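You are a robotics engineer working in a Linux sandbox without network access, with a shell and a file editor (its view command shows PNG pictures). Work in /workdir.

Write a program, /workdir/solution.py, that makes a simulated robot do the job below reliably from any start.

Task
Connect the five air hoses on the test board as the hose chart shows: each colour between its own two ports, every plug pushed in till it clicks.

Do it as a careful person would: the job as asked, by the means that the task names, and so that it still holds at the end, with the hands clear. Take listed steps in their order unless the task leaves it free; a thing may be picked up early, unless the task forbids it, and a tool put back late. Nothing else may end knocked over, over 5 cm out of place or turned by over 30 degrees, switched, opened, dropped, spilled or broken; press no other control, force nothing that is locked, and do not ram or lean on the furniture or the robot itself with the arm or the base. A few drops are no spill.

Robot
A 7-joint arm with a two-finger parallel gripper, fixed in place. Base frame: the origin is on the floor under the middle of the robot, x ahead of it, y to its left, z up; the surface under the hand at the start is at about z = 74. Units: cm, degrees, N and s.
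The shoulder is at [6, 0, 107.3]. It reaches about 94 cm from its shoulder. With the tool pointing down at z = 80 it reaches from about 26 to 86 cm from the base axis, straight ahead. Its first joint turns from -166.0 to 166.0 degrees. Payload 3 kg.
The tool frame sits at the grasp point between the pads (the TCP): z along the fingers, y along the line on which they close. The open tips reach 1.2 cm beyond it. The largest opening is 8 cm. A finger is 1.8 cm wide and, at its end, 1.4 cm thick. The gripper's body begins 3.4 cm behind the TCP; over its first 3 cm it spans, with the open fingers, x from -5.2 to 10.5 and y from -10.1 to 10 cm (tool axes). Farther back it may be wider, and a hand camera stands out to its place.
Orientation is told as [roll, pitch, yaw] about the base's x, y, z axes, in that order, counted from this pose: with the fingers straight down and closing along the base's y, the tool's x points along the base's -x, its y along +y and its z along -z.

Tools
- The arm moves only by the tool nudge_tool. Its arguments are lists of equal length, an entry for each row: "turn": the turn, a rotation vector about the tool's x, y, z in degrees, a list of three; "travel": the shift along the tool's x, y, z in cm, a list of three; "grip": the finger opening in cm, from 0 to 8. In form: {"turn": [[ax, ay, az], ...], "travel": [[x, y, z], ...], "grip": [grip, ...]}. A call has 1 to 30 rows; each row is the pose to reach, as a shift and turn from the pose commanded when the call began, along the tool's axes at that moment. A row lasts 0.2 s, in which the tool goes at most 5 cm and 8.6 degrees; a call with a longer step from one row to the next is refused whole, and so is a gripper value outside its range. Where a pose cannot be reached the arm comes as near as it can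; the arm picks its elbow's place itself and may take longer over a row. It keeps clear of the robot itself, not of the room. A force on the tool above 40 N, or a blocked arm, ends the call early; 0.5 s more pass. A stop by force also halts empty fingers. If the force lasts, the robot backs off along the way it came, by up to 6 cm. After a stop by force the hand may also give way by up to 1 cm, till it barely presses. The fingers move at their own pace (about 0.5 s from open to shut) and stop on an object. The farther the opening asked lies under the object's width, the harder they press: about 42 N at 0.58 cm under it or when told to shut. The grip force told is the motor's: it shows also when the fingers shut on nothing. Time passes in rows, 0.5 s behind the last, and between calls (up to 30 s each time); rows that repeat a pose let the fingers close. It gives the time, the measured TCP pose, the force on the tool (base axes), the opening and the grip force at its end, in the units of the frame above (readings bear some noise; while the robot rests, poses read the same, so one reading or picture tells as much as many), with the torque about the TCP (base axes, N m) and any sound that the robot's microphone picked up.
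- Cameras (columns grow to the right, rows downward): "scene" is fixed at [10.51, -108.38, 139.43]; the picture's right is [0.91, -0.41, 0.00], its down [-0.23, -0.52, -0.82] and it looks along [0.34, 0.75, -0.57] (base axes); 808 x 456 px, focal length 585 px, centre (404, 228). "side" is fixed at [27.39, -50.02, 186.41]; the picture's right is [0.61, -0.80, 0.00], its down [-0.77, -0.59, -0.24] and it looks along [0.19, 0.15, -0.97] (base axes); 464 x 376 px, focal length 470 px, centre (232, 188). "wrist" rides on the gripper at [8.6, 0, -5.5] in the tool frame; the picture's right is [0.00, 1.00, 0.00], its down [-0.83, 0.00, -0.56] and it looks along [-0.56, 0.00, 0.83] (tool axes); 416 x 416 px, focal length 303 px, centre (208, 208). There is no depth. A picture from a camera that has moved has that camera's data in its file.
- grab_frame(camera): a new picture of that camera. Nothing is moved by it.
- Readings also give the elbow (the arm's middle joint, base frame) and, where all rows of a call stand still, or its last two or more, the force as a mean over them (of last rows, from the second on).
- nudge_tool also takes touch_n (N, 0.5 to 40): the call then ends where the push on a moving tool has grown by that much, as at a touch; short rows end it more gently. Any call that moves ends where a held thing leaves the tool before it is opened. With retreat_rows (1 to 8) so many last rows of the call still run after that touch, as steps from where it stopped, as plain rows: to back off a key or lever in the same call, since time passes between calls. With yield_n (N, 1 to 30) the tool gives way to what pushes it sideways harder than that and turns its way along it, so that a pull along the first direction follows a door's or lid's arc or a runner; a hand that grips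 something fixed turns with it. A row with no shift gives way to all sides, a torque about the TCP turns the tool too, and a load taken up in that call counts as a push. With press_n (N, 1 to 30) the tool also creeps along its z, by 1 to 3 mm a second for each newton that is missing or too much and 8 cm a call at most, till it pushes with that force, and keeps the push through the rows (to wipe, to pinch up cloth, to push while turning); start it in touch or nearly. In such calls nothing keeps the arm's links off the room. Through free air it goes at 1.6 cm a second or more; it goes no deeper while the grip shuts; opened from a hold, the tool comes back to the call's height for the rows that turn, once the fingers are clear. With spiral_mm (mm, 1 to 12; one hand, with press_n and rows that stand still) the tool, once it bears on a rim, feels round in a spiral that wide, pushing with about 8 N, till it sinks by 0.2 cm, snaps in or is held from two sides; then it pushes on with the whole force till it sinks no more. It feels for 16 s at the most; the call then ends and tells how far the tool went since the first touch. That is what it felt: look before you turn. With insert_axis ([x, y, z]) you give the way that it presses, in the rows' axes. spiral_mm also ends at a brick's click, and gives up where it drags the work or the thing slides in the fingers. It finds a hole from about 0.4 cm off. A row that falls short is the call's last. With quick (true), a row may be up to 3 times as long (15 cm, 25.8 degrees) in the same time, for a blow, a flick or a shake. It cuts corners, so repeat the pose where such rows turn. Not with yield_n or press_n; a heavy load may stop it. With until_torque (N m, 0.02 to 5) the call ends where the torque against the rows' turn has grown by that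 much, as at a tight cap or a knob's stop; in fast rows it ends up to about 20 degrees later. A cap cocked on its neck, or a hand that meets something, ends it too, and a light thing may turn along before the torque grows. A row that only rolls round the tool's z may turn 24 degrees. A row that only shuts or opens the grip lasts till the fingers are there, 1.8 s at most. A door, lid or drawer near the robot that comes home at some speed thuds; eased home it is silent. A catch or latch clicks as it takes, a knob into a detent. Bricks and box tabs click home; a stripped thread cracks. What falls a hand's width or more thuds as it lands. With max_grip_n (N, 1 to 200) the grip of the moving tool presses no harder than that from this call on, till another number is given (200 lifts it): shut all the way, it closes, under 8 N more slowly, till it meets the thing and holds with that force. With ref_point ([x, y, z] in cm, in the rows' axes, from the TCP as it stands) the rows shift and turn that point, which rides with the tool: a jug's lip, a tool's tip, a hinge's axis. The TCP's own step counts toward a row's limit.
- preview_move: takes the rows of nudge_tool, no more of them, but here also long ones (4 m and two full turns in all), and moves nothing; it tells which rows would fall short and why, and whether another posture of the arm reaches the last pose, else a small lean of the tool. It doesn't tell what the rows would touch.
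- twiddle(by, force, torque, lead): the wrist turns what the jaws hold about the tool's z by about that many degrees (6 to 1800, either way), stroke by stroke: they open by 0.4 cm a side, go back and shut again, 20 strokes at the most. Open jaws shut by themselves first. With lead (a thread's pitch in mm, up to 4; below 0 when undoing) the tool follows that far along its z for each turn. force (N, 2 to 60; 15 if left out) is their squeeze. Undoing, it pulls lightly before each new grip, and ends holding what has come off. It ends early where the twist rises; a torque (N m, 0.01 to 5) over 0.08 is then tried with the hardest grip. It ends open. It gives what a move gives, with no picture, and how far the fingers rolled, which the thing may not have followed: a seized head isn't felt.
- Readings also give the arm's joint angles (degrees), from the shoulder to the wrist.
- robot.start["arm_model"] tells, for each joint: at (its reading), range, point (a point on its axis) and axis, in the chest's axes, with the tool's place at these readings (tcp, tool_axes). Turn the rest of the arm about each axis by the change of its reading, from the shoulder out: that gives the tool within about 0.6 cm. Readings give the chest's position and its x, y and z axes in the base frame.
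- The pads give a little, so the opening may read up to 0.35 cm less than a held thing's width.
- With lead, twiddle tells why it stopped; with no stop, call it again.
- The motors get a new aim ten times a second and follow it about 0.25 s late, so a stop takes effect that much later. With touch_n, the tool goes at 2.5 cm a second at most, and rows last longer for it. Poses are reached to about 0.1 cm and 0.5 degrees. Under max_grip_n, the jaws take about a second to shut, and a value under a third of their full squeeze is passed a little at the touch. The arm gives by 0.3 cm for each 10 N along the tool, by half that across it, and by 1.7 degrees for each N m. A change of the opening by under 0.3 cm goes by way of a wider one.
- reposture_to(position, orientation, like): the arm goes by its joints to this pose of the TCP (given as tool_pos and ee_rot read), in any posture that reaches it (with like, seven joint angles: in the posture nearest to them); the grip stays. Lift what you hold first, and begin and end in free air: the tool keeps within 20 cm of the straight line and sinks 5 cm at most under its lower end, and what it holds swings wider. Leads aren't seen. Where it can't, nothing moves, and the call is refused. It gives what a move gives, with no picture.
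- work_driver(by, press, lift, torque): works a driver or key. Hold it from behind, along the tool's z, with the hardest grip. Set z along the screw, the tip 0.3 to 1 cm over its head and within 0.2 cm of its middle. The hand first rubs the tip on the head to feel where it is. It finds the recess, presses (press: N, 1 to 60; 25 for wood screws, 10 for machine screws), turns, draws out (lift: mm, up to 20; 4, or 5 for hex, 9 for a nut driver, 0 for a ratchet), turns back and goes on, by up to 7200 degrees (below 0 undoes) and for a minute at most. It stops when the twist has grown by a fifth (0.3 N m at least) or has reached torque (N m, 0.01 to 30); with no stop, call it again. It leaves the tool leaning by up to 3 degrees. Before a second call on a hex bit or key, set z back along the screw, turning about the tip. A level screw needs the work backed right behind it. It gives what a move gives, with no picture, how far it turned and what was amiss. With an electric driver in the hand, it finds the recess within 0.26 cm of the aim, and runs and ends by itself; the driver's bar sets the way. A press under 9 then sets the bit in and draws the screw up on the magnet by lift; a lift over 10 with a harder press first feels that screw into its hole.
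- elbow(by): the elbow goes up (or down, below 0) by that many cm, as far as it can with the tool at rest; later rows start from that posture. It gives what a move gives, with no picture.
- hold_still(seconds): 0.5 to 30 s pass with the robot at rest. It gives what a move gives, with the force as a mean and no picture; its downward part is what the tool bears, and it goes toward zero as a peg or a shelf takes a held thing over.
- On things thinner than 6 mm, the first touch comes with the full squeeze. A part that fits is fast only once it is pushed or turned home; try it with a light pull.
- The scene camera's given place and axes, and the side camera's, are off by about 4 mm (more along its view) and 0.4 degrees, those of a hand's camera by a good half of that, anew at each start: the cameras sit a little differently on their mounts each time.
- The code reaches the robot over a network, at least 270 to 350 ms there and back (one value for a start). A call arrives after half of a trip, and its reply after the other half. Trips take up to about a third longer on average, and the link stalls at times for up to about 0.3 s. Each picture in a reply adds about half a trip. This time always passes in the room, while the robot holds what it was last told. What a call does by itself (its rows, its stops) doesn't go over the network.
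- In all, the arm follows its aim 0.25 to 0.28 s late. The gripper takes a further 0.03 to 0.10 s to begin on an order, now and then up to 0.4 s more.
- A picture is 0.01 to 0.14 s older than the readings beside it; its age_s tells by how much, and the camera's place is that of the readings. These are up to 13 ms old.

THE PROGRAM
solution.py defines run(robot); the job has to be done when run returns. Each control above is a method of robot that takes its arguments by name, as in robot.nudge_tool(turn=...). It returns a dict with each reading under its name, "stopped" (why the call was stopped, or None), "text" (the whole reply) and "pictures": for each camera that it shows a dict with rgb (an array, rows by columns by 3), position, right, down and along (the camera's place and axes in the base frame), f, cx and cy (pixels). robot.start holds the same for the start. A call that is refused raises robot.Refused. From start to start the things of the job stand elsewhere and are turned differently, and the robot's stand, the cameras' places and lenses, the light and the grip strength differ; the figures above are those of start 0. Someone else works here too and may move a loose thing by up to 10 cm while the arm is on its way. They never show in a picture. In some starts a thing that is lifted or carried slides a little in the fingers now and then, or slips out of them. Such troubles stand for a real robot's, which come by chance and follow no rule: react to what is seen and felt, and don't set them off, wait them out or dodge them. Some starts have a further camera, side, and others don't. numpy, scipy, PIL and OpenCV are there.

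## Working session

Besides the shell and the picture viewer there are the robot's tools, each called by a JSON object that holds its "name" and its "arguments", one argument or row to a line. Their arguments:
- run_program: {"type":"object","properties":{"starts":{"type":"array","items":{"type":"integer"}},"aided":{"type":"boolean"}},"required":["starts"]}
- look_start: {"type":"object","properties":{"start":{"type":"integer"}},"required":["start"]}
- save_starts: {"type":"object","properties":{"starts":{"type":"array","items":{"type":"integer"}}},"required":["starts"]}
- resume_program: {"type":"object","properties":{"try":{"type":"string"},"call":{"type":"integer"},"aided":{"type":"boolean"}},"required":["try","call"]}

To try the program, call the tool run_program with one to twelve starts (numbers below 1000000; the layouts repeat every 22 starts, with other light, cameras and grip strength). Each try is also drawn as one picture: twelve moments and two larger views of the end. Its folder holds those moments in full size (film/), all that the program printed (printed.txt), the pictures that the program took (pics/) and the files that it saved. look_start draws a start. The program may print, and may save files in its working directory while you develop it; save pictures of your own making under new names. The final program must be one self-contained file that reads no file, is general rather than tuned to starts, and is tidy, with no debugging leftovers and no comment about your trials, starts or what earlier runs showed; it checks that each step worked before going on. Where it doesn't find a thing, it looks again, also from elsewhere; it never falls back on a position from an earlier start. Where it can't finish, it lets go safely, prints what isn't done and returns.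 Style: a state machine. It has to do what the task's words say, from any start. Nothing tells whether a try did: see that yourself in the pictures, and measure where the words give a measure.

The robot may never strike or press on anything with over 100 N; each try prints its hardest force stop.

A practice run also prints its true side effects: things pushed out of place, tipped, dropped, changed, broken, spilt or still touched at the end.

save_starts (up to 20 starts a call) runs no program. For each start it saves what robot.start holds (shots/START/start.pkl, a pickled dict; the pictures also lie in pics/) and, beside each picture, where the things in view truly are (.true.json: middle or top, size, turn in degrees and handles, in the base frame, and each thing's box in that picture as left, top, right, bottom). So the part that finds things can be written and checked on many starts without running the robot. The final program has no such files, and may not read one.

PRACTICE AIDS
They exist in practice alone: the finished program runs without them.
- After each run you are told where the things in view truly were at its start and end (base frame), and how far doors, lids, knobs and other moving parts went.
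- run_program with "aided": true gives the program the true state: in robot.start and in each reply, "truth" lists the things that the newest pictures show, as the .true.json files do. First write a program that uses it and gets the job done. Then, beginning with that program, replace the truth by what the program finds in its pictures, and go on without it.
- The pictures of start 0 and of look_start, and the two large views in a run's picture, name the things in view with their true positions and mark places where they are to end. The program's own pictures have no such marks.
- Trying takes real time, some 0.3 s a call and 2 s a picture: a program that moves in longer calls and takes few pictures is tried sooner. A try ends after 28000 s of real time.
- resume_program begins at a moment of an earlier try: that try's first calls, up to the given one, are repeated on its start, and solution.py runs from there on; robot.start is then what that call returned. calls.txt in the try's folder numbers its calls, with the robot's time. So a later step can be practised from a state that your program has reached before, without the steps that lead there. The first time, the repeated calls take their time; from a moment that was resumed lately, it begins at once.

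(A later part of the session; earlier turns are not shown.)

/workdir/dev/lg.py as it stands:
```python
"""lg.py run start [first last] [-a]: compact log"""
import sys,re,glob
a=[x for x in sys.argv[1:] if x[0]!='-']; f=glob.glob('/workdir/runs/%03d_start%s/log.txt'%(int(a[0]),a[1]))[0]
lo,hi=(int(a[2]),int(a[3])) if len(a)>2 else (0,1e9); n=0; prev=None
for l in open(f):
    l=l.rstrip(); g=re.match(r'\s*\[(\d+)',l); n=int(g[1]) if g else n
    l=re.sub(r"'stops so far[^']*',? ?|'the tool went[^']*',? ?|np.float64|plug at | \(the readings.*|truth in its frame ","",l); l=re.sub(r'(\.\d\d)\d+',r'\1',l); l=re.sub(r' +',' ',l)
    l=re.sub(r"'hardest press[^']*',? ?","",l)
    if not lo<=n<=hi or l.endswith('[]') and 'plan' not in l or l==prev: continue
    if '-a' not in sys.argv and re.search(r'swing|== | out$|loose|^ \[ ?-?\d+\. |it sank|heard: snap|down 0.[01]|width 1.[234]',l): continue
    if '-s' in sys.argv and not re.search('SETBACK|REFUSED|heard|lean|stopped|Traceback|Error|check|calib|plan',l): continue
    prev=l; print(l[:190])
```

```bash
cd /workdir/dev; cat p6_plan.py
```

```text
# ----------------------------------------------------------------- planning

TRAVEL_HEIGHT = 36.0
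CARRY_HEIGHT = 43.0  # a hose hangs clear of the board from here
HOVER = TIP + 0.5  # a held plug's middle over its port, before the push
TRAIL_LENGTH = 26.5  # from a port to where the loose end of its hose comes to rest
MAST = np.array([-16.0, 16.0])  # in the base frame: the pole on the robot's stand
WIDE, NARROW = 3.2, 2.3  # openings around a plug
ENOUGH_ROOM, AMPLE_ROOM = 4.0, 14.0  # degrees that each joint keeps from its ends
GRIPS_TO_PUSH = [grip_pose(46, 0.75), grip_pose(42), grip_pose(38, 0.75), grip_pose(46),
                 grip_pose(50), grip_pose(55)]
GRIPS_TO_SHIFT = [grip_pose(45), grip_pose(60), grip_pose(75, 0.9), grip_pose(90, 0.75, 0.0),
                  grip_pose(105, 0.9, 0.0), grip_pose(90, 0.75, 0.0, 180)]
GRIPS_ON_HOSE = [grip_pose(90, 1.1, 0.0, skew + turn)
                 for skew in (0, -28, 28, -52, 52) for turn in (0, 180)]


def sweep(keys, grip):
    """The tool's way while a held plug goes through keys of x, y, z, yaw, pitch and roll."""
    keys = np.array(keys, float)
    path = [plug_pose(keys[0, :3], *keys[0, 3:]) @ grip]
    for start, end in zip(keys, keys[1:]):
        change = end - start
        count = int(max(np.linalg.norm(change[:3]) / 1.5, np.linalg.norm(change[3:]) / 4)) + 1
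        for key in start + np.outer(np.arange(1, count + 1) / count, change):
            path.append(plug_pose(key[:3], *key[3:]) @ grip)
    return path


@dataclass
class Grasp:
    """A way to hold a plug."""
    plug: Plug
    roll: float
    grip: Pose
    opening: float
    sink: float = 0.0  # how far the hand may press a raised plug down before the fingers shut
    pinches: bool = False  # whether the fingers would catch another hose too
    cost: float = 0.0

    @property
    def key(self):
        return [*self.plug.place, self.plug.yaw, self.plug.pitch, self.roll]

    @property
    def frame(self):
        return plug_pose(self.plug.place, *self.key[3:])

    @property
    def pose(self):
        return (self.frame @ self.grip).shifted(-self.sink * UP)

    @property
    def hover(self):
        """Where the hand takes its last look: straight back from the plug, or straight up."""
        back = self.frame.axes[:, 2] if self.plug.pitch < 45 else -self.pose.axes[:, 2]
        return self.pose.shifted(5.5 * back)


@dataclass
class Approach:
    """The way down to a grasp, as legs that each end in a look, and the posture at its top."""
    grasp: Grasp
    legs: list
    joints: np.ndarray
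    cost: float


class ArmPlanner:
    """Finds postures in which the arm can follow the hand, and ways between postures."""

    def __init__(self, arm, room):
        self.arm, self.room, self.kinematics = arm, room, arm.kinematics

    @property
    def shoulder(self):
        return self.arm.board.inverse().apply(self.kinematics.shoulder)

    def arm_room(self, joints):
        """For rows of postures, the arm's clearance, scaled like a joint's room."""
        bulges = self.kinematics.bulges(joints)
        from_base = np.linalg.norm((bulges[:, 4:] - self.kinematics.shoulder)[..., :2], axis=-1)
        from_mast = np.minimum(bulges[:, :2, 0].mean(1) - MAST[0] - 7,
                               np.linalg.norm(bulges[:, 2:, :2] - MAST, axis=-1).min(1) - 12)
        from_room = self.room.arm_clearance(self.arm.board.inverse().apply(bulges))
        return ENOUGH_ROOM + 3 * np.minimum.reduce([from_room, from_base.min(1) - 17, from_mast])

    def postures(self, pose):
        """Rows of postures that reach a pose with room to spare."""
        joints = self.kinematics.postures(self.arm.board @ pose)
        if not len(joints) or np.linalg.norm((pose.place - self.shoulder)[:2]) < 24:
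            return joints[:0]
        return joints[np.minimum(self.kinematics.margin(joints), self.arm_room(joints)) > ENOUGH_ROOM]

    def follow_up(self, path, joints):
        """For rows of starting postures: the least room along a path, and where each ends."""
        history, room = self.kinematics.track(joints, [self.arm.board @ pose for pose in path])
        clear = self.arm_room(history.reshape(-1, 7)).reshape(len(path), -1).min(0)
        return np.minimum(room, clear), history[-1]

    def effort(self, joints):
        """How awkward rows of postures are, and how far from the present one."""
        return (0.04 * abs(joints[:, 2]) + 0.03 * abs(joints[:, 4])
                + 0.012 * abs(joints - self.arm.joints).sum(1))

    def postures_for(self, path):
        """Postures at a path's start from which the arm can follow it, best first."""
        joints = self.postures(path[-1])
        if not len(joints):
            return []
        room, starts = self.follow_up(path[::-1], joints)
        order = np.argsort(self.effort(starts) - np.minimum(room, 22))
        return [starts[k] for k in order if room[k] > ENOUGH_ROOM]

    def room_from_here(self, path):
        return self.follow_up(line(self.arm.aim, path[0]) + path, self.arm.joints[None])[0][0]

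    def tool_poses(self, joints):
        places, axes, _, _ = self.kinematics.chain(joints)
        to_board = self.arm.board.inverse()
        return [to_board @ Pose(*pose) for pose in zip(places, axes)]

    def swing_is_free(self, joints, lowest):
        """Whether the hand stays over everything, fingers downward, through rows of postures."""
        path = self.tool_poses(joints)
        places, heights = np.array([pose.place for pose in path]), self.room.travel_heights
        rooms = np.array([self.arm_room(joints) - ENOUGH_ROOM + 2,
                          np.linalg.norm((places - self.shoulder)[:, :2], axis=1) - 24])
        return (places[:, 2].min() > lowest and max(pose.axes[2, 2] for pose in path) < 0.1
                and (rooms.min(1) >= np.minimum(rooms[:, 0], 0)).all()
                and self.room.clearance(path, 8.0, heights)
                >= min(self.room.clearance(path[:1], 8.0, heights), 0))

    def short_swings(self, start, end):
        """Postures that cut a swing into parts in which the tool goes fairly straight."""
        places = self.kinematics.chain(np.linspace(start, end, 15))[0]
        bow = np.linalg.norm(places - np.linspace(places[0], places[-1], 15), axis=1).max()
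        if bow < 18 and places[:, 2].min() > min(places[0, 2], places[-1, 2]) - 4:
            return [end]
        middle = (start + end) / 2
        return self.short_swings(start, middle) + self.short_swings(middle, end)

    def routes(self, goal, lowest):
        """Free ways from the present posture to another, as lists of postures."""
        start = self.arm.joints
        detours = np.random.default_rng(0).normal(size=(250, 7)) * [20, 20, 20, 25, 20, 25, 5]
        detours = np.vstack([np.zeros(7), detours[np.argsort(np.linalg.norm(detours, axis=1))]])
        for detour in detours:
            via = (start + goal) / 2 + detour
            joints = np.vstack([np.linspace(start, via, 14), np.linspace(via, goal, 14)])
            if self.kinematics.margin(via) > 2 and self.swing_is_free(joints, lowest):
                yield (self.short_swings(start, via) + self.short_swings(via, goal)
                       if detour.any() else self.short_swings(start, goal))


class Planner(ArmPlanner):
    """Works out ways for the hand that touch nothing and that the arm can follow."""

    def __init__(self, arm, room):
        super().__init__(arm, room)
        self.loose = []  # the loose plugs as last seen

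    def grasps(self, plug, grips):
        """The ways to grasp a plug in which the hand touches nothing else, best first."""
        plugs, hoses = self.room.clutter(plug, self.loose)
        heights = np.maximum(self.room.heights, plugs)
        raised = 0.0 if plug.lead else min(plug.place[2] - resting_height(plug), 0.8)
        found = []
        for roll in (0,) if plug.lead else (0, -12, 12, -25, 25, -45, 45):
            for rank, grip in enumerate(grips):
                skewed = abs(grip.axes[1, 1]) < 0.8
                options = []
                for opening, sink in product((WIDE + 1.5, WIDE + 0.7) if skewed else (WIDE, NARROW),
                                             (raised, 0.0) if raised > 0.25 else (0.0,)):
                    grasp = Grasp(plug, roll, grip, opening, sink)
                    if (self.room.clearance([grasp.pose], opening, heights) < 0.08 or
                            self.room.clearance(line(grasp.pose, grasp.hover), opening, heights) < 0):
                        continue
                    tips = np.vstack([grasp.pose.apply(finger_points(gap))
                                      for gap in (1.5, 2.5, opening + 0.3)])
                    grasp.pinches = (tips[:, 2] < self.room.at(hoses, tips)).any()
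                    grasp.cost = (10 * rank / len(grips) + abs(roll) / 4 + 3 * len(options)
                                  + 20 * grasp.pinches + (6 + plug.lead / 3) * (plug.lead > 0))
                    options.append(grasp)
                found += sorted(options, key=lambda grasp: grasp.cost)[:1]
        return sorted(found, key=lambda grasp: grasp.cost)

    def tops_over(self, pose):
        """Poses in the free space over a low one, from which to come down to it."""
        away = (pose.place - self.shoulder)[:2]
        handy = self.shoulder[:2] + unit(away) * np.clip(np.linalg.norm(away), 50, 62)
        upright = Rotation.from_rotvec(0.6 * np.cross(pose.axes[:, 2], -UP)).as_matrix() @ pose.axes
        for place, axes in ((pose.place, pose.axes), (handy, upright), (handy, pose.axes)):
            for height in (26.0, TRAVEL_HEIGHT, TRAVEL_HEIGHT + 6):
                top = Pose(at_height(place, max(height, pose.place[2])), axes)
                if self.room.clearance([top], 8.0, self.room.travel_heights) > 1.5:
                    yield top
                    break

    def ways_down(self, grasp):
        """Ways from free space to a view of a plug from the side, and on to the hover over it."""
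        hover, count = grasp.hover, 0
        outward = hover.axes[:, 1] * np.sign(hover.axes[:, 1] @ at_height(hover.place, 0))
        for side, back, rise in ((6, 5, 3), (-6, 5, 3), (6, 3, 9), (-6, 3, 9), (5, 0, 9),
                                 (-5, 0, 9), (3, 3, 5), (-3, 3, 5), (0, 0, 6)):
            aside = hover.shifted(side * outward + rise * UP - back * heading(grasp.plug.yaw))
            last = line(aside, hover)
            if count < 8 and self.room.clearance(last, 8.0) > 1.0:
                for top in self.tops_over(aside):
                    first = line(top, aside)
                    if self.room.clearance(first[::2], 8.0) > 1.0:
                        count += 1
                        yield first, last

    def ways_up(self, grasp):
        """Ways to lift a free hose by a grasped plug until it hangs."""
        place, (yaw, pitch, roll) = grasp.plug.place, grasp.key[3:]
        inward = unit(at_height([8.0, 0.0] - place[:2], 0))
        back, upright = -heading(yaw), 95 - np.degrees(np.arccos(grasp.grip.axes[0, 2]))
        for drift, steepness in ((back, 1.0), (inward, 1.0), (back, 0.4), (0 * back, 0.6),
                                 (inward, 0.2)):
            keys = [grasp.key, [*(place + UP * 4), yaw, pitch, roll]]
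            for far, height, dip in ((3, 13, 15), (10, 27, 40), (15, CARRY_HEIGHT, 55)):
                keys.append([*at_height(place + far * drift, max(height, place[2] + 4)), yaw,
                             max(min(dip * steepness, upright), pitch), roll])
            path = sweep(keys, grasp.grip)
            if self.room.clearance(path[3:], 1.3) > 0.5:
                yield path

    def leans_at(self, step, grip, leans=()):
        """The leans with which the hand has room to push a plug home and to let go of it."""
        top = PORTS[step.port]
        heights = np.where(self.room.around(top, PORT_RADIUS + 0.2), 0, self.room.heights)
        for lean in leans or dict.fromkeys(step.leans + tuple(range(-100, 101, 25))):
            path = sweep([[*(top + UP * rise), lean, 90, 0] for rise in (HOVER, SEATED_HEIGHT)], grip)
            shaken = [path[-1].shifted(0.3 * heading(angle)) for angle in range(0, 360, 90)]
            if self.room.clearance(path + shaken, NARROW + 0.3, heights) > 0:
                yield lean

    def grip_at_port(self, step, aimed, seat, lean):
        """The grip by which to set a plug on its port, as upright as hand and arm have room for."""
        for share in (1.0, 0.6, 0.3, 0.0):
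            grip = replace(seat, tail=seat.tip + share * (seat.tail - seat.tip)).grip(aimed)
            seated = plug_pose(PORTS[step.port] + UP * SEATED_HEIGHT, lean, 90) @ grip
            if list(self.leans_at(step, grip, [lean])) and self.room_from_here([seated]) > 1:
                break
        return grip

    def way_round(self, anchor, start, end, grip):
        """A way between two keys for a plug whose hose is plugged in at the anchor, or None."""
        start, end = np.array(start), np.array(end)
        end[3] = start[3] + wrap(end[3] - start[3])
        offsets = start[:2] - anchor[:2], end[:2] - anchor[:2]
        (first, last), (far, near) = map(bearing, offsets), map(np.linalg.norm, offsets)
        lifted = start + [*(6 * UP - heading(first) * np.clip(far - 22, 0, 4)), 0, 3, 0]
        before = end + [*(5 * UP - heading(last) * np.clip(near - 22, 0, 4)), 0, 0, 0]
        for swing, summit in ((10, 19), (7, 20), (14, 17), (18, 15)):
            keys = [start, lifted]
            for share, radius, height in ((0.25, 18, summit - 4), (0.55, swing, summit),
                                          (0.8, (swing + near) / 2, summit - 1)):
                key = start + share * (end - start)
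                key[:3] = at_height(anchor + min(radius, max(far, near))
                                    * heading(first + share * (last - first)), height)
                key[4] = start[4] + share ** 0.6 * (end[4] - start[4])
                keys.append(key)
            path = sweep(keys + [before, end], grip)
            if self.room.clearance(path[4:-3], 1.3) > 0.3:
                return path
        return None

    def ways_across(self, step, grasp):
        """Ways to bring the loose end of a hose, whose other end is plugged in, over its port."""
        top = PORTS[step.port]
        for lean in self.leans_at(step, grasp.grip):
            before = [*(top + 2.5 * heading(lean) + UP * (HOVER + 1.5)), lean, 90, 0]
            path = self.way_round(PORTS[step.partner], grasp.key, before, grasp.grip)
            if path:
                over = [*(top + UP * (HOVER + 1.0)), lean, 90, 0]
                yield path + sweep([before, over, [*(top + UP * HOVER), lean, 90, 0]], grasp.grip)

    def approach(self, grasps, ways_on):
        """The best approach to one of some grasps, of those after which the arm can go on."""
        best = None
        for grasp in grasps:
            if best and best.cost < grasp.cost - AMPLE_ROOM + 8:
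                break
            joints = self.postures(grasp.pose)
            merit = np.full(len(joints), -np.inf)
            for rank, way in zip(range(6 if len(joints) else 0), ways_on(grasp)):
                room = np.minimum(self.follow_up(way, joints)[0], AMPLE_ROOM)
                merit = np.maximum(merit, np.where(room > ENOUGH_ROOM, room - rank, -np.inf))
                if merit.max() >= AMPLE_ROOM - rank - 1:
                    break
            joints, merit = joints[np.isfinite(merit)], merit[np.isfinite(merit)]
            for rank, legs in enumerate(self.ways_down(grasp) if len(joints) else ()):
                way = line(grasp.pose, grasp.hover) + legs[1][::-1] + legs[0][::-1]
                room, tops = self.follow_up(way, joints)
                costs = grasp.cost + rank / 2 + self.effort(tops) / 2 - np.minimum(merit, room)
                k = np.where(room > ENOUGH_ROOM, costs, np.inf).argmin()
                if room[k] > ENOUGH_ROOM and (best is None or costs[k] < best.cost):
                    best = Approach(grasp, legs, tops[k], costs[k])
                if room[k] >= merit.max() - 2:
                    break
        return best

    def grasps_for(self, step, plug):
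        """The grasps of a plug with which it can be pushed into a step's port."""
        grips = [grip for grip in GRIPS_TO_PUSH
                 if next(self.leans_at(step, grip), None) in step.leans]
        return self.grasps(plug, grips or GRIPS_TO_PUSH[:3])

    def tethered(self, step):
        return step.partner in self.room.standing

    def ways_on(self, step, grasp):
        return self.ways_across(step, grasp) if self.tethered(step) else self.ways_up(grasp)

    def fetch(self, step, plug):
        """The best approach to a plug that is to go into a step's port, or None."""
        return self.approach(self.grasps_for(step, plug)[:8],
                             lambda grasp: self.ways_on(step, grasp))

    def can_go_on(self, step, rest):
        """Whether a hose's second plug can be fetched from where it is to come to rest."""
        second = next(other for other in STEPS if other.port == step.partner)
        standing = self.room.standing
        self.room.set_standing(standing + [step.port])
        approach = self.fetch(second, rest)
        self.room.set_standing(standing)
        return approach is not None

    def crowd(self, rest):
        """How much lies around a place where a plug is to come to rest."""
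        plugs, hoses = self.room.clutter(rest, self.loose)
        heights = np.maximum(plugs, 0.25 * (hoses > 0))
        crowd = sum(heights[self.room.around(rest.place, radius)].max() for radius in (2, 3.5, 5))
        for other in self.loose:
            if other.colour != rest.colour and other.colour in self.room.hanging:
                one, two = (plug.place - np.outer(range(0, 12, 2), heading(plug.yaw))
                            for plug in (rest, other))
                crowd += 4 * ramp(np.linalg.norm(one[:, None] - two, axis=-1).min(), 8, 1)
        return crowd

    def lays(self, step, grip, trail):
        """Ways down to a port on which the hanging end of the hose lands toward a bearing."""
        top = PORTS[step.port]
        for lean in self.leans_at(step, grip):
            roll = wrap(trail + 180 - lean)
            for far, pitch in ((22, 60), (18, 60), (18, 72), (14, 72)):
                touch = top + (far + 8) * heading(trail)
                if abs(roll) > 95 or self.room.tall[self.room.around(touch, 3)].any():
                    continue
                keys = [[*at_height(top + away * heading(trail), height), trail + 180, dip, roll]
                        for away, height, dip in (
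                            (far, CARRY_HEIGHT, pitch), (far, 28, pitch), (9, 17, 80),
                            (0, top[2] + HOVER + 3, 90), (0, top[2] + HOVER, 90))]
                path = sweep(keys, grip)
                if self.room.clearance(path[:-3], 1.3) > 0.3:
                    place = top + TRAIL_LENGTH * heading(trail - 0.27 * roll)
                    yield path, Plug(step.colour, at_height(place, 0.9), trail + 0.25 * roll, 12)

    def way_to_lay(self, step, grip):
        """The way down to a port after which the hose's loose end can best be picked up.

        Returns the way and the loose plug as it should come to rest, or None.
        """
        options = []
        for rank, trail in enumerate(step.trails or (-100, -65, 50, 25)):
            for path, rest in self.lays(step, grip, trail):
                if self.postures_for(path):
                    options.append((rank + 3 * self.crowd(rest), path, rest))
                    break
        options.sort(key=lambda option: option[0])
        for _, path, rest in options:
            if self.can_go_on(step, rest):
                return path, rest
        return options[0][1:] if options else None

    def rests(self, step):
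        """Places on the table from which a plug can be fetched for a step, best first."""
        if self.tethered(step):
            anchor = PORTS[step.partner]
            yaws = (50, 35, 65, 20, 80) if anchor[1] > 3 else (-95, -80, -110, -65, -50)
            options = [(anchor + 25.5 * heading(yaw), yaw) for yaw in yaws]
        else:
            options = [((x, 40), yaw) for x, yaw in ((12, 100), (15, 95), (9, 105), (18, 90), (21, 85))]
        rests = [Plug(step.colour, at_height(place, LYING_HEIGHT), yaw, 0) for place, yaw in options]
        costs = [rank + 3 * self.crowd(rest) for rank, rest in enumerate(rests)]
        return [rests[k] for k in np.argsort(costs) if self.fetch(step, rests[k])] or rests

    def heights_around(self, step, place):
        """The heights of all things, with the loose plugs but the one at a place."""
        plugs, _ = self.room.clutter(Plug(step.colour, place, 0, 0), self.loose)
        return np.maximum(self.room.heights, plugs)

    def ways_aside(self, step, grasp, rests):
        """Ways to bring the loose end of a hose that is plugged in to one of the rests."""
        heights = self.heights_around(step, grasp.plug.place)
        for rest in rests:
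            end = [*(rest.place + 0.5 * UP), rest.yaw, 5, 0]
            path = self.way_round(PORTS[step.partner], grasp.key, end, grasp.grip)
            if path and self.room.clearance(path[-1:], WIDE, heights) > 0:
                yield path

    def ways_to_lie(self, step, grasp, rests):
        """Ways to put a hanging hose down, so that one of its plugs comes to one of the rests."""
        heights, lead = self.heights_around(step, grasp.plug.place), grasp.plug.lead
        for rest, (turn, near) in product(rests, ((0, lead), (180, HOSE_LENGTH + 2 * FERRULE - lead))):
            if near <= 22:
                keys = [[*at_height(rest.place + along * heading(rest.yaw), height),
                         rest.yaw + turn, 0, 0]
                        for along, height in ((-24, CARRY_HEIGHT), (-24, 26 - near / 3),
                                              (1 - 0.6 * near, 7), (-near, 1.2))]
                path = sweep(keys, grasp.grip)
                if self.room.clearance(path, WIDE, heights) > 0.3:
                    yield path

    def way_to_table(self):
        """The shortest way on which the hand, turned as it is, gets down to the bare table."""
        here = self.arm.aim
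        spots = sorted(product((14, 18, 22), range(-32, 37, 8)),
                       key=lambda spot: np.linalg.norm(here.place[:2] - spot))
        for spot in spots:
            over = Pose(at_height(spot, here.place[2] + 3), here.axes)
            low = over.shifted(UP * (0.5 - self.room.clearance([over], WIDE)))
            path = line(here, over, low)
            if (low.place[2] < 4 and self.room.clearance(path[2:], WIDE) > 0
                    and self.room_from_here(path) > 1):
                return path
        return None

    def ways_off(self, step, grasp, rests):
        """Ways on from a grasp that only serves to move the hose to a better place."""
        if self.tethered(step):
            return self.ways_aside(step, grasp, rests)
        ways = self.ways_to_lie(step, grasp, rests)
        return self.ways_up(grasp) if any(map(self.postures_for, ways)) else ()

    def grasps_to_shift(self, plug):
        return self.grasps(plug, GRIPS_ON_HOSE if plug.lead else GRIPS_TO_SHIFT)

    def way_up(self, height):
        """From where the hand is up to a height, as straight as the arm can follow."""
        here = self.arm.aim
        lifted = here.shifted(UP * np.clip(height - here.place[2], 0, 8))
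        ways = [line(here, lifted, Pose(at_height(top.place, max(height, here.place[2])), top.axes))
                for top in self.tops_over(lifted)] or [line(here, lifted)]
        return max(ways, key=lambda way: min(self.room_from_here(way), ENOUGH_ROOM))

    def way_out(self):
        """From between the ports back along the fingers, then up into free space."""
        here, options = self.arm.aim, []
        if here.place[2] > 24 and self.room.clearance([here], 8.0, self.room.travel_heights) > 1:
            return [here, here]
        for back, rise in ((11, 3), (8, 5), (6, 3), (4, 1), (0, 3)):
            clear = here.shifted(-back * here.axes[:, 2] + rise * UP)
            for top in self.tops_over(clear):
                path = line(here, clear, top)
                if self.room.clearance(path[3:], NARROW + 0.3) > 0.3:
                    room = self.room_from_here(path)
                    if room > ENOUGH_ROOM:
                        return path
                    options.append((room, -len(options), path))
        return max(options)[2] if options else line(here, here.shifted(UP * 25))
```

{"name": "run_program", "arguments": {
  "starts": [0,8,10,11,12,13,14,15],
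  "aided": true
}}

```text
start 0: the program ran to its end; ended at 843 s after 413 calls; force stops 0; side effects: none; picture: runs/022_start0/film.png
truly, at the start (base frame, cm): blue air hose middle [51.7, -51.4, 74.4]; blue hose plug middle [51.0, -34.0, 74.6], turned 2.0 degrees; blue hose plug middle [52.4, -68.8, 74.6], turned 2.0 degrees; blue air hose middle [55.5, -7.2, 74.4]; blue hose plug middle [55.5, 10.2, 74.6], turned 0.0 degrees; blue hose plug middle [55.5, -24.6, 74.6], turned 0.0 degrees; red air hose middle [56.4, -54.5, 74.4]; red hose plug middle [56.4, -37.1, 74.6], turned 0.0 degrees; red hose plug middle [56.4, -71.9, 74.6], turned 0.0 degrees; yellow air hose middle [49.3, -5.3, 74.4]; yellow hose plug middle [49.1, 12.1, 74.6], turned 1.0 degrees; yellow hose plug middle [49.5, -22.7, 74.6], turned 1.0 degrees; green air hose middle [62.4, -5.8, 74.4]; green hose plug middle [63.6, 11.5, 74.6], turned -4.0 degrees; green hose plug middle [61.3, -23.2, 74.6], turned -4.0 degrees
truly, at the end (base frame, cm): blue air hose middle [42.2, -11.1, 87.0]; blue hose plug middle [41.6, -19.0, 80.4], turned -122.0 degrees; blue hose plug middle [41.5, -11.0, 80.0], turned -30.0 degrees; blue air hose middle [32.2, -13.1, 89.1]; blue hose plug middle [32.0, -11.0, 80.0], turned -105.0 degrees; blue hose plug middle [32.0, -19.0, 80.4], turned -64.0 degrees; red air hose middle [43.8, -33.5, 86.2]; red hose plug middle [41.5, -23.6, 80.4], turned -150.0 degrees; red hose plug middle [41.5, -37.8, 80.8], turned 90.0 degrees; yellow air hose middle [41.5, -37.0, 89.0]; yellow hose plug middle [41.5, -45.2, 80.8], turned -84.0 degrees; yellow hose plug middle [41.6, -28.0, 80.4], turned -149.0 degrees; green air hose middle [35.1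, -33.6, 85.5]; green hose plug middle [32.0, -38.8, 80.8], turned -79.0 degrees; green hose plug middle [32.1, -23.5, 80.4], turned 30.0 degrees; hose chart middle [78.9, -33.7, 87.3], turned -74.0 degrees
PUSH P: the plug sits badly in the fingers
All five hoses are connected.

start 8: the program ran to its end; ended at 892 s after 472 calls; force stops 0; side effects: none; picture: runs/022_start8/film.png
truly, at the start (base frame, cm): blue air hose middle [49.9, 53.3, 74.4]; blue hose plug middle [32.8, 56.0, 74.6], turned 83.0 degrees; blue hose plug middle [66.9, 49.3, 74.6], turned 73.0 degrees; blue air hose middle [6.4, 61.0, 74.4]; blue hose plug middle [-11.0, 61.0, 74.6], turned 90.0 degrees; blue hose plug middle [23.8, 61.0, 74.6], turned 90.0 degrees; red air hose middle [60.9, 54.5, 74.4]; red hose plug middle [44.1, 58.9, 74.6], turned 75.0 degrees; red hose plug middle [77.8, 50.0, 74.6], turned 75.0 degrees; yellow air hose middle [9.2, 56.9, 74.4]; yellow hose plug middle [-8.2, 56.6, 74.6], turned 91.0 degrees; yellow hose plug middle [26.6, 57.2, 74.6], turned 91.0 degrees; green air hose middle [5.2, 65.4, 74.4]; green hose plug middle [-12.1, 66.2, 74.6], turned 87.0 degrees; green hose plug middle [22.6, 64.6, 74.6], turned 87.0 degrees
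truly, at the end (base frame, cm): blue air hose middle [11.2, 47.5, 87.1]; blue hose plug middle [11.0, 46.5, 80.0], turned -121.0 degrees; blue hose plug middle [19.0, 46.6, 80.4], turned 152.0 degrees; blue air hose middle [12.9, 36.9, 89.1]; blue hose plug middle [19.0, 37.0, 80.4], turned -154.0 degrees; blue hose plug middle [10.9, 37.0, 80.0], turned 140.0 degrees; red air hose middle [33.7, 47.7, 83.4]; red hose plug middle [37.8, 46.5, 80.8], turned -1.0 degrees; red hose plug middle [23.5, 46.5, 80.4], turned 96.0 degrees; yellow air hose middle [38.2, 47.3, 87.9]; yellow hose plug middle [45.2, 46.5, 80.8], turned 5.0 degrees; yellow hose plug middle [28.0, 46.5, 80.4], turned 118.0 degrees; green air hose middle [44.1, 28.9, 78.3]; green hose plug middle [38.8, 37.0, 80.8], turned 10.0 degrees; green hose plug middle [46.4, 21.8, 63.8], turned -20.0 degrees; hose chart middle [23.4, 78.1, 87.3], turned 3.0 degrees
LIFT A: found no green plug that the hand can get at
LIFT A: found no green plug that the hand can get at
LIFT A: found no green plug that the hand can get at
Not done: no plug in LIFT A

start 10: the program ran to its end; ended at 800 s after 382 calls; force stops 1, the hardest at 40 N; side effects: none; picture: runs/022_start10/film.png
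truly, at the start (base frame, cm): blue air hose middle [56.3, 53.8, 74.4]; blue hose plug middle [39.3, 57.2, 74.6], turned 79.0 degrees; blue hose plug middle [73.4, 50.4, 74.6], turned 79.0 degrees; blue air hose middle [8.1, 60.2, 74.4]; blue hose plug middle [-9.3, 59.6, 74.6], turned 92.0 degrees; blue hose plug middle [25.4, 60.7, 74.7], turned 86.0 degrees; red air hose middle [52.7, 64.4, 74.4]; red hose plug middle [35.7, 68.0, 74.6], turned 78.0 degrees; red hose plug middle [69.7, 60.8, 74.6], turned 78.0 degrees; yellow air hose middle [14.8, 59.3, 74.4]; yellow hose plug middle [-2.2, 55.8, 74.6], turned 101.0 degrees; yellow hose plug middle [31.8, 62.9, 74.6], turned 102.0 degrees; green air hose middle [7.0, 69.6, 74.4]; green hose plug middle [-9.7, 74.3, 74.6], turned 74.0 degrees; green hose plug middle [23.8, 64.9, 74.6], turned 74.0 degrees
truly, at the end (base frame, cm): blue air hose middle [12.0, 46.9, 87.9]; blue hose plug middle [11.0, 46.5, 80.0], turned -120.0 degrees; blue hose plug middle [19.0, 46.5, 80.4], turned 175.0 degrees; blue air hose middle [13.1, 37.2, 89.1]; blue hose plug middle [19.0, 37.0, 80.4], turned -155.0 degrees; blue hose plug middle [11.0, 37.0, 80.0], turned 139.0 degrees; red air hose middle [33.7, 47.7, 83.8]; red hose plug middle [23.5, 46.5, 80.4], turned 153.0 degrees; red hose plug middle [37.8, 46.5, 80.8], turned -60.0 degrees; yellow air hose middle [38.1, 47.2, 88.0]; yellow hose plug middle [45.2, 46.5, 80.8], turned 5.0 degrees; yellow hose plug middle [28.0, 46.5, 80.4], turned 118.0 degrees; green air hose middle [32.7, 39.1, 88.2]; green hose plug middle [38.8, 37.0, 80.8], turned 13.0 degrees; green hose plug middle [23.5, 37.0, 80.4], turned 123.0 degrees
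PUSHER OUT: the fingers missed the red plug at [20.9 39.1  0.6]
All five hoses are connected.

start 11: the program ran to its end; ended at 900 s after 427 calls; force stops 0; side effects: none; picture: runs/022_start11/film.png
truly, at the start (base frame, cm): blue air hose middle [51.6, -49.9, 74.4]; blue hose plug middle [51.5, -32.5, 74.6], turned 0.0 degrees; blue hose plug middle [51.7, -67.3, 74.6], turned 0.0 degrees; blue air hose middle [64.7, -12.6, 74.4]; blue hose plug middle [66.4, 4.7, 74.6], turned -6.0 degrees; blue hose plug middle [62.9, -29.9, 74.6], turned -6.0 degrees; red air hose middle [57.8, -50.9, 74.4]; red hose plug middle [58.9, -33.6, 74.6], turned -4.0 degrees; red hose plug middle [56.8, -68.3, 74.6], turned -4.0 degrees; yellow air hose middle [52.1, -7.9, 74.4]; yellow hose plug middle [50.1, 9.4, 74.6], turned 7.0 degrees; yellow hose plug middle [54.2, -25.1, 74.6], turned 7.0 degrees; green air hose middle [60.6, 0.4, 74.4]; green hose plug middle [59.9, 17.8, 74.6], turned 2.0 degrees; green hose plug middle [61.3, -17.0, 74.6], turned 2.0 degrees
truly, at the end (base frame, cm): blue air hose middle [42.3, -6.5, 87.5]; blue hose plug middle [41.5, -14.0, 80.4], turned -150.0 degrees; blue hose plug middle [41.5, -6.0, 80.0], turned -43.0 degrees; blue air hose middle [32.4, -8.4, 89.2]; blue hose plug middle [32.0, -14.0, 80.4], turned 116.0 degrees; blue hose plug middle [31.9, -6.0, 80.0], turned 104.0 degrees; red air hose middle [42.5, -28.7, 86.9]; red hose plug middle [41.5, -32.8, 80.8], turned -102.0 degrees; red hose plug middle [41.5, -18.5, 80.4], turned 57.0 degrees; yellow air hose middle [42.9, -32.9, 87.9]; yellow hose plug middle [41.5, -40.2, 80.8], turned -83.0 degrees; yellow hose plug middle [41.5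, -23.0, 80.4], turned 4.0 degrees; green air hose middle [28.3, -27.2, 85.1]; green hose plug middle [31.9, -33.8, 80.8], turned -81.0 degrees; green hose plug middle [27.4, -16.6, 75.8], turned -73.0 degrees
LIFT A: the hose left the fingers
LIFT A: found no green plug that the hand can get at
LIFT A: found no green plug that the hand can get at
Not done: no plug in LIFT A

start 12: the program ran to its end; ended at 657 s after 336 calls; force stops 0; side effects: none; picture: runs/022_start12/film.png
truly, at the start (base frame, cm): blue air hose middle [68.7, 11.8, 74.4]; blue hose plug middle [59.0, 26.3, 74.6], turned 34.0 degrees; blue hose plug middle [78.4, -2.7, 74.6], turned 34.0 degrees; blue air hose middle [40.7, 51.2, 74.4]; blue hose plug middle [28.3, 63.4, 74.6], turned 46.0 degrees; blue hose plug middle [53.2, 39.0, 74.6], turned 46.0 degrees; red air hose middle [74.4, 19.8, 74.4]; red hose plug middle [63.2, 33.1, 74.6], turned 40.0 degrees; red hose plug middle [85.7, 6.5, 74.6], turned 40.0 degrees; yellow air hose middle [40.8, 42.8, 74.4]; yellow hose plug middle [27.6, 54.2, 74.6], turned 49.0 degrees; yellow hose plug middle [53.9, 31.4, 74.6], turned 49.0 degrees; green air hose middle [50.6, 49.4, 74.4]; green hose plug middle [37.0, 60.2, 74.6], turned 51.0 degrees; green hose plug middle [64.2, 38.5, 74.6], turned 51.0 degrees; hose chart middle [71.3, 55.4, 87.3], turned -41.0 degrees
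truly, at the end (base frame, cm): blue air hose middle [34.0, 39.5, 86.8]; blue hose plug middle [39.2, 33.6, 80.4], turned -76.0 degrees; blue hose plug middle [33.5, 39.2, 80.0], turned 10.0 degrees; blue air hose middle [27.6, 30.9, 88.9]; blue hose plug middle [26.8, 32.5, 80.0], turned -118.0 degrees; blue hose plug middle [32.5, 26.8, 80.4], turned -19.0 degrees; red air hose middle [50.5, 24.1, 83.3]; red hose plug middle [52.5, 20.3, 80.8], turned -45.0 degrees; red hose plug middle [42.4, 30.4, 80.4], turned 105.0 degrees; yellow air hose middle [53.2, 20.5, 88.1]; yellow hose plug middle [57.8, 15.1, 80.8], turned -45.0 degrees; yellow hose plug middle [45.6, 27.2, 80.4], turned 74.0 degrees; green air hose middle [43.5, 18.6, 88.3]; green hose plug middle [46.5, 12.9, 80.8], turned -37.0 degrees; green hose plug middle [35.7, 23.7, 80.4], turned 75.0 degrees; hose chart middle [71.3, 55.4, 87.3], turned -41.0 degrees
AIR 1: the arm stopped short: stopped in row 12: the held thing left the tool; the commanded pose is now the measured one
All five hoses are connected.

start 13: the program ran to its end; ended at 620 s after 311 calls; force stops 0; side effects: none; picture: runs/022_start13/film.png
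truly, at the start (base frame, cm): blue air hose middle [51.1, -47.8, 74.4]; blue hose plug middle [50.7, -30.4, 74.6], turned 1.0 degrees; blue hose plug middle [51.5, -65.2, 74.6], turned 1.0 degrees; blue air hose middle [54.7, -4.7, 74.4]; blue hose plug middle [55.4, 12.7, 74.6], turned -2.0 degrees; blue hose plug middle [54.1, -22.1, 74.6], turned -2.0 degrees; red air hose middle [63.2, -43.0, 74.4]; red hose plug middle [59.7, -26.0, 74.6], turned 12.0 degrees; red hose plug middle [66.7, -60.0, 74.6], turned 12.0 degrees; yellow air hose middle [50.4, -0.4, 74.4]; yellow hose plug middle [50.8, 17.0, 74.6], turned -1.0 degrees; yellow hose plug middle [50.1, -17.8, 74.6], turned -1.0 degrees; green air hose middle [61.5, -1.4, 74.4]; green hose plug middle [63.8, 15.8, 74.6], turned -8.0 degrees; green hose plug middle [59.2, -18.7, 74.6], turned -8.0 degrees
truly, at the end (base frame, cm): blue air hose middle [42.4, -6.3, 87.0]; blue hose plug middle [41.6, -14.0, 80.4], turned -121.0 degrees; blue hose plug middle [41.5, -6.0, 80.0], turned -36.0 degrees; blue air hose middle [32.2, -8.1, 89.2]; blue hose plug middle [32.0, -6.0, 80.0], turned -105.0 degrees; blue hose plug middle [32.0, -14.0, 80.4], turned -61.0 degrees; red air hose middle [42.6, -28.0, 87.0]; red hose plug middle [41.5, -18.5, 80.4], turned -138.0 degrees; red hose plug middle [41.5, -32.8, 80.8], turned 91.0 degrees; yellow air hose middle [42.8, -32.7, 88.4]; yellow hose plug middle [41.5, -40.2, 80.8], turned -87.0 degrees; yellow hose plug middle [41.5, -23.0, 80.4], turned 31.0 degrees; green air hose middle [33.7, -27.6, 88.4]; green hose plug middle [32.0, -18.5, 80.4], turned -149.0 degrees; green hose plug middle [32.0, -33.8, 80.8], turned 100.0 degrees; hose chart middle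 [80.1, -17.0, 87.3], turned -103.0 degrees
All five hoses are connected.

start 14: the program ran to its end; ended at 912 s after 442 calls; force stops 0; side effects: none; picture: runs/022_start14/film.png
truly, at the start (base frame, cm): blue air hose middle [57.3, 51.0, 74.5]; blue hose plug middle [42.9, 60.4, 74.7], turned 42.0 degrees; blue hose plug middle [73.7, 46.2, 74.6], turned 82.0 degrees; blue air hose middle [9.9, 59.6, 74.4]; blue hose plug middle [-7.5, 59.9, 74.6], turned 89.0 degrees; blue hose plug middle [27.3, 59.4, 74.6], turned 89.0 degrees; red air hose middle [51.3, 54.4, 74.4]; red hose plug middle [34.2, 57.7, 74.6], turned 79.0 degrees; red hose plug middle [68.4, 52.0, 74.6], turned 86.0 degrees; yellow air hose middle [9.1, 54.4, 74.4]; yellow hose plug middle [-8.3, 53.4, 74.6], turned 93.0 degrees; yellow hose plug middle [26.5, 55.4, 74.6], turned 93.0 degrees; green air hose middle [1.5, 65.1, 74.4]; green hose plug middle [-15.4, 61.1, 74.6], turned 103.0 degrees; green hose plug middle [18.5, 69.0, 74.6], turned 103.0 degrees
truly, at the end (base frame, cm): blue air hose middle [-0.8, 46.8, 80.5]; blue hose plug middle [-16.4, 50.2, 74.8], turned 58.0 degrees; blue hose plug middle [11.0, 46.5, 80.0], turned 59.0 degrees; blue air hose middle [12.3, 37.3, 88.6]; blue hose plug middle [11.0, 37.0, 80.0], turned -41.0 degrees; blue hose plug middle [19.0, 37.0, 80.4], turned 25.0 degrees; red air hose middle [33.6, 47.7, 83.2]; red hose plug middle [23.6, 46.5, 80.4], turned -57.0 degrees; red hose plug middle [37.8, 46.5, 80.8], turned 179.0 degrees; yellow air hose middle [38.3, 47.5, 87.6]; yellow hose plug middle [45.2, 46.5, 80.8], turned 3.0 degrees; yellow hose plug middle [28.0, 46.5, 80.4], turned 118.0 degrees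; green air hose middle [32.9, 39.1, 88.0]; green hose plug middle [38.8, 37.0, 80.8], turned 10.0 degrees; green hose plug middle [23.5, 37.0, 80.4], turned 121.0 degrees; hose chart middle [32.6, 82.8, 87.3], turned -2.0 degrees
PUSH P: the fingers met something on their way to the blue plug at [ 8.7 45.8  0.8]
PUSH P: the fingers met something on their way to the blue plug at [ 8.7 45.9  0.9]
PUSH P: the fingers met something on their way to the blue plug at [ 8.7 45.9  0.9]
PUSH P: the fingers met something on their way to the blue plug at [ 8.7 45.8  0.9]
PUSH P: the fingers met something on their way to the blue plug at [ 8.7 45.9  0.8]
PUSH P: the fingers met something on their way to the blue plug at [ 8.7 45.9  0.9]
PUSH P: the fingers met something on their way to the blue plug at [ 8.7 45.9  0.8]
Not done: no plug in PUSH P

start 15: the program ran to its end; ended at 725 s after 357 calls; force stops 0; side effects: none; picture: runs/022_start15/film.png
truly, at the start (base frame, cm): blue air hose middle [53.9, 52.3, 74.4]; blue hose plug middle [36.8, 55.5, 74.6], turned 80.0 degrees; blue hose plug middle [71.1, 49.2, 74.6], turned 80.0 degrees; blue air hose middle [8.4, 56.9, 74.4]; blue hose plug middle [-9.0, 58.6, 74.6], turned 84.0 degrees; blue hose plug middle [25.7, 55.2, 74.6], turned 84.0 degrees; red air hose middle [45.1, 65.2, 74.4]; red hose plug middle [28.0, 62.2, 74.6], turned 100.0 degrees; red hose plug middle [62.3, 68.1, 74.6], turned 100.0 degrees; yellow air hose middle [0.1, 54.3, 74.4]; yellow hose plug middle [-17.2, 53.2, 74.6], turned 93.0 degrees; yellow hose plug middle [17.5, 55.3, 74.6], turned 93.0 degrees; green air hose middle [3.4, 64.1, 74.4]; green hose plug middle [-14.0, 62.9, 74.6], turned 94.0 degrees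; green hose plug middle [20.8, 65.4, 74.6], turned 94.0 degrees
truly, at the end (base frame, cm): blue air hose middle [6.3, 47.1, 86.8]; blue hose plug middle [14.0, 46.6, 80.4], turned 1.0 degrees; blue hose plug middle [6.0, 46.5, 80.0], turned 60.0 degrees; blue air hose middle [7.3, 36.9, 88.6]; blue hose plug middle [14.0, 37.0, 80.4], turned -154.0 degrees; blue hose plug middle [6.0, 37.0, 80.0], turned 141.0 degrees; red air hose middle [28.7, 47.7, 83.3]; red hose plug middle [32.8, 46.5, 80.8], turned 0.0 degrees; red hose plug middle [18.5, 46.5, 80.4], turned 107.0 degrees; yellow air hose middle [33.1, 47.3, 88.0]; yellow hose plug middle [40.2, 46.5, 80.8], turned 5.0 degrees; yellow hose plug middle [23.0, 46.5, 80.4], turned 120.0 degrees; green air hose middle [28.6, 39.8, 86.2]; green hose plug middle [33.8, 37.0, 80.8], turned 11.0 degrees; green hose plug middle [18.5, 37.0, 80.4], turned 117.0 degrees; hose chart middle [29.7, 78.5, 87.3], turned -2.0 degrees
LIFT UP: the arm stopped short: out of reach
PUSHER OUT: cannot get at the red hose at [ 22.7 -11.7   0.2]
All five hoses are connected.
```

```bash
cd /workdir/dev; export OMP_NUM_THREADS=1; python lg.py 22 8 | cut -c1-230 | head -150
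```

```text
[26] calibration 8 43 [-0.47 0.45 -0.02] [-0.14 0.18 -0.22]
[35] plan ['yellow [15.7 3. 0.6]', 'yellow [15.1 37.6 0.6]'] ('yellow [15.1 37.6 0.6]', (-9.8), (1.66)) []
[40] close [15.07 37.64 0.65] 92.6 0.0 0.97 0.0 True | [-0.01 -0.04 -0.03]
[40] grasp 1.66 0.0 0 42.0 [-0.45 0. 0.96] [ 0. -1. 0.] 3.2
[44] held -0.06 0.04 1.37 | [-0.16 -0. 0.01]
[46] lay yellow [ 1.2 -41.9 0.9] -86.25
[48] held -0.06 0.11 1.37 | [-0.13 0. 0.04]
[50] pushed [0.04 0.16 1.18] aside 0.16 tip 0.08 tail 0.06 True [-0.6 0.1 7.2] 89.0
[54] stands [-0.07 0.05 1.15] 0.88 | [-0.15 -0. 0.02]
[65] plan ['green [24.7 41.5 0.6]', 'green [23.1 7. 0.6]'] ('green [24.7 41.5 0.6]', (-1.3), (1.66)) []
[71] close [24.67 41.54 0.65] 86.4 0.0 0.98 0.0 True | [-0.02 -0.04 -0.03]
[71] grasp 1.66 0.0 0 42.0 [-0.45 0. 0.96] [ 0. -1. 0.] 3.2
[75] held 0.0 0.11 1.36 | [-0. -0.02 0.13]
[77] lay green [ -7.7 -35.6 0.9] -87.5
[79] held 0.0 0.25 1.36 | [-0.06 0. 0.07]
[81] pushed [0. 0.05 1.19] aside 0.05 tip 0.08 tail 0.13 True [-0.8 -0.2 5.5] 154.1
[85] stands [-0.08 0.05 1.17] 0.95 | [-0.13 0.01 0.04]
[97] plan ['blue [19.5 5.8 0.6]', 'blue [19.5 40.3 0.6]'] ('blue [19.5 40.3 0.6]', (-9.6), (1.66)) []
[102] close [19.4 40.35 0.65] 91.6 0.0 0.97 0.0 True | [ 0.07 -0.11 -0.03]
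[102] grasp 1.66 0.0 0 42.0 [-0.45 0. 0.96] [ 0. -1. 0.] 3.2
[106] held 0.06 0.06 1.38 | [ 0.01 -0.04 -0.11]
[108] lay blue [15.4 28. 0.9] 10.0
[110] held 0.04 0.05 1.38 | [ 0. 0. -0.04]
[112] pushed [-0.06 -0.03 1.21] aside 0.03 tip 0.08 tail 0.05 True [-0.3 -0.4 6.3] 224.4
[116] stands [-0.08 0. 1.17] 0.94 | [-0.12 0.05 -0.04]
[124] plan ['blue [16.1 26.8 0.8]'] ('blue [16.1 26.8 0.8]', (1.3), (8.33)) []
[129] close [16.08 26.9 1.02] 16.9 12.6 0.95 0.0 True | [-0.08 0.03 0.01]
[129] grasp 0.0 0.0 0 46.0 [-0.45 0. 0.75] [ 0. -1. 0.] 3.2
[133] held 0.1 0.08 1.34 | [0.08 0.02 0.07]
[135] held 0.1 0.08 1.34 | [0.04 0.03 0.02]
[137] pushed [-0.08 0.13 1.23] aside -0.03 tip 0.08 tail -0.01 True [-0.8 0. 6.3] 277.3
[141] stands [-0.04 0.15 1.16] 0.94 | [-0.14 0. 0.02]
[149] plan [] None []
[164] plan [] None []
[186] plan [] None []
[187] SETBACK found no green plug that the hand can get at
[205] plan [] None []
[228] plan [] None []
[229] SETBACK found no green plug that the hand can get at
[247] plan [] None []
[270] plan [] None []
[271] SETBACK found no green plug that the hand can get at
[283] plan ['red [ 17.3 -14.7 0.6]', 'red [ 8.4 -48.1 0.6]'] ('red [ 17.3 -14.7 0.6]', (-6.4), (5.0)) ['red [12. 40. 0.6]']
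[288] close [ 17.3 -14.74 0.65] 73.8 0.0 0.93 0.0 True | [ 0.08 -0. -0.03]
[288] grasp 5.0 0.0 0 90.0 [0. 0. 0.75] [ 0. -1. 0.] 3.2
[310] plan ['red [13.4 5.7 0.6]', 'red [12.1 40.2 0.6]'] ('red [12.1 40.2 0.6]', (-9.2), (1.66)) []
[315] close [12.06 40.17 0.65] 96.8 0.0 0.96 0.0 True | [ 0.06 -0.06 -0.03]
[315] grasp 1.66 0.0 0 42.0 [-0.45 0. 0.96] [ 0. -1. 0.] 3.2
[319] held 0.04 0.12 1.35 | [ 0. -0.01 0.09]
[323] lay red [ 13.3 -33.5 0.9] -37.5
[325] held 0.04 0.19 1.35 | [ 0.03 -0.02 0.11]
[327] pushed [0.02 0.1 1.18] aside 0.09 tip 0.08 tail 0.11 True [-0.8 -0.2 6. ] 591.9
[331] stands [-0.09 0.06 1.14] 0.97 | [-0.16 -0.01 0.05]
[342] plan ['blue [14.4 -3.3 0.6]', 'blue [ 7.6 -37.1 0.6]'] ('blue [14.4 -3.3 0.6]', (-8.8), (3.33)) ['blue [12. 40. 0.6]']
[347] close [14.41 -3.31 0.65] 83.2 0.0 0.94 0.0 True | [ 0.05 -0.03 -0.03]
[347] grasp 3.33 0.0 0 75.0 [-0.45 0. 0.9 ] [ 0. -1. 0.] 3.2
[368] plan ['blue [14.8 5.7 0.6]', 'blue [12. 40.1 0.6]'] ('blue [12. 40.1 0.6]', (-9.2), (1.66)) []
[373] close [12.01 40.09 0.65] 97.2 0.0 0.92 0.0 True | [ 0.05 -0.02 0.07]
[373] grasp 1.66 0.0 0 42.0 [-0.45 0. 0.96] [ 0. -1. 0.] 3.2
[377] held 0.12 0.27 1.33 | [ 0.02 -0. 0.02]
[379] lay blue [15.2 43. 0.9] 30.0
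[381] held 0.12 0.66 1.34 | [ 0.03 -0.03 -0. ]
[383] pushed [ 0.04 -0.07 1.18] aside 0.08 tip 0.08 tail 0.32 True [ 0.1 -0.3 5.3] 715.8
[387] stands [0.05 0.03 1.17] 0.95 | [-0.13 0.02 -0.06]
[395] plan ['blue [16.1 42.8 0.6]'] ('blue [16.1 42.8 0.6]', (1.1), (8.33)) []
[401] close [15.98 42.87 0.96] 44.8 8.7 0.95 0.0 True | [ 0.04 -0.05 -0.02]
[401] grasp 0.0 0.0 0 46.0 [-0.45 0. 0.75] [ 0. -1. 0.] 3.2
[405] held 0.0 -0.09 1.32 | [-0.04 -0.02 -0.12]
[407] held 0.06 None 1.21 | [-0.03 -0.06 -0.37]
[409] pushed [0.43 0.08 1.21] aside 0.43 tip 0.08 tail -0.16 True [-0.4 -0. 7. ] 768.2
[413] stands [0. 0.09 1.15] 0.94 | [-0.14 -0.05 0.08]
[421] plan ['red [ 10.6 -32.6 1.5]'] ('red [ 10.6 -32.6 1.5]', (-8.6), (0.0)) []
[426] close [ 10.64 -32.66 1.46] -48.9 31.5 0.96 0.0 True | [-0.08 0. -0.03]
[426] grasp 0.0 0.0 0 46.0 [-0.45 0. 0.75] [ 0. -1. 0.] 3.2
[430] held -0.12 -0.05 1.35 | [-0.08 0.01 -0.09]
[432] held -0.12 -0.15 1.2 | [-0.12 -0.04 -0.26]
[434] pushed [0.29 0.05 1.25] aside 0.29 tip 0.08 tail -0.13 True [-0.4 0.3 6.8] 821.5
[438] stands [-0. 0.09 1.14] 0.97 | [-0.16 -0.05 0.08]
[446] plan ['yellow [ -2.6 -42.5 1. ]'] ('yellow [ -2.6 -42.5 1. ]', (-7.8), (0.0)) []
[451] close [ -2.51 -42.56 0.98] -98.4 17.6 0.97 0.0 True | [-0.11 -0.06 0.04]
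[451] grasp 0.0 0.0 0 46.0 [-0.45 0. 0.75] [ 0. -1. 0.] 3.2
[455] held -0.06 -0.1 1.38 | [-0.06 0.05 -0.04]
[458] held -0.06 0.06 1.34 | [-0.11 0.02 -0.07]
[460] pushed [0.05 0.01 1.24] aside 0.05 tip 0.08 tail -0.06 True [0.7 0.7 6.4] 872.2
[464] stands [0. 0.03 1.16] 0.96 | [-0.13 0.01 -0.03]
[472] check [('PUSHER IN', (1.28), 0.95), ('LIFT UP', (1.16), 0.88), ('LIFT P', (1.09), 0.8), ('AIR 2', (1.24), 0.83), ('PUSHER OUT', (1.18), 0.84), ('AIR 1', (1.09), 0.68), ('PUSH P', (1.04
```

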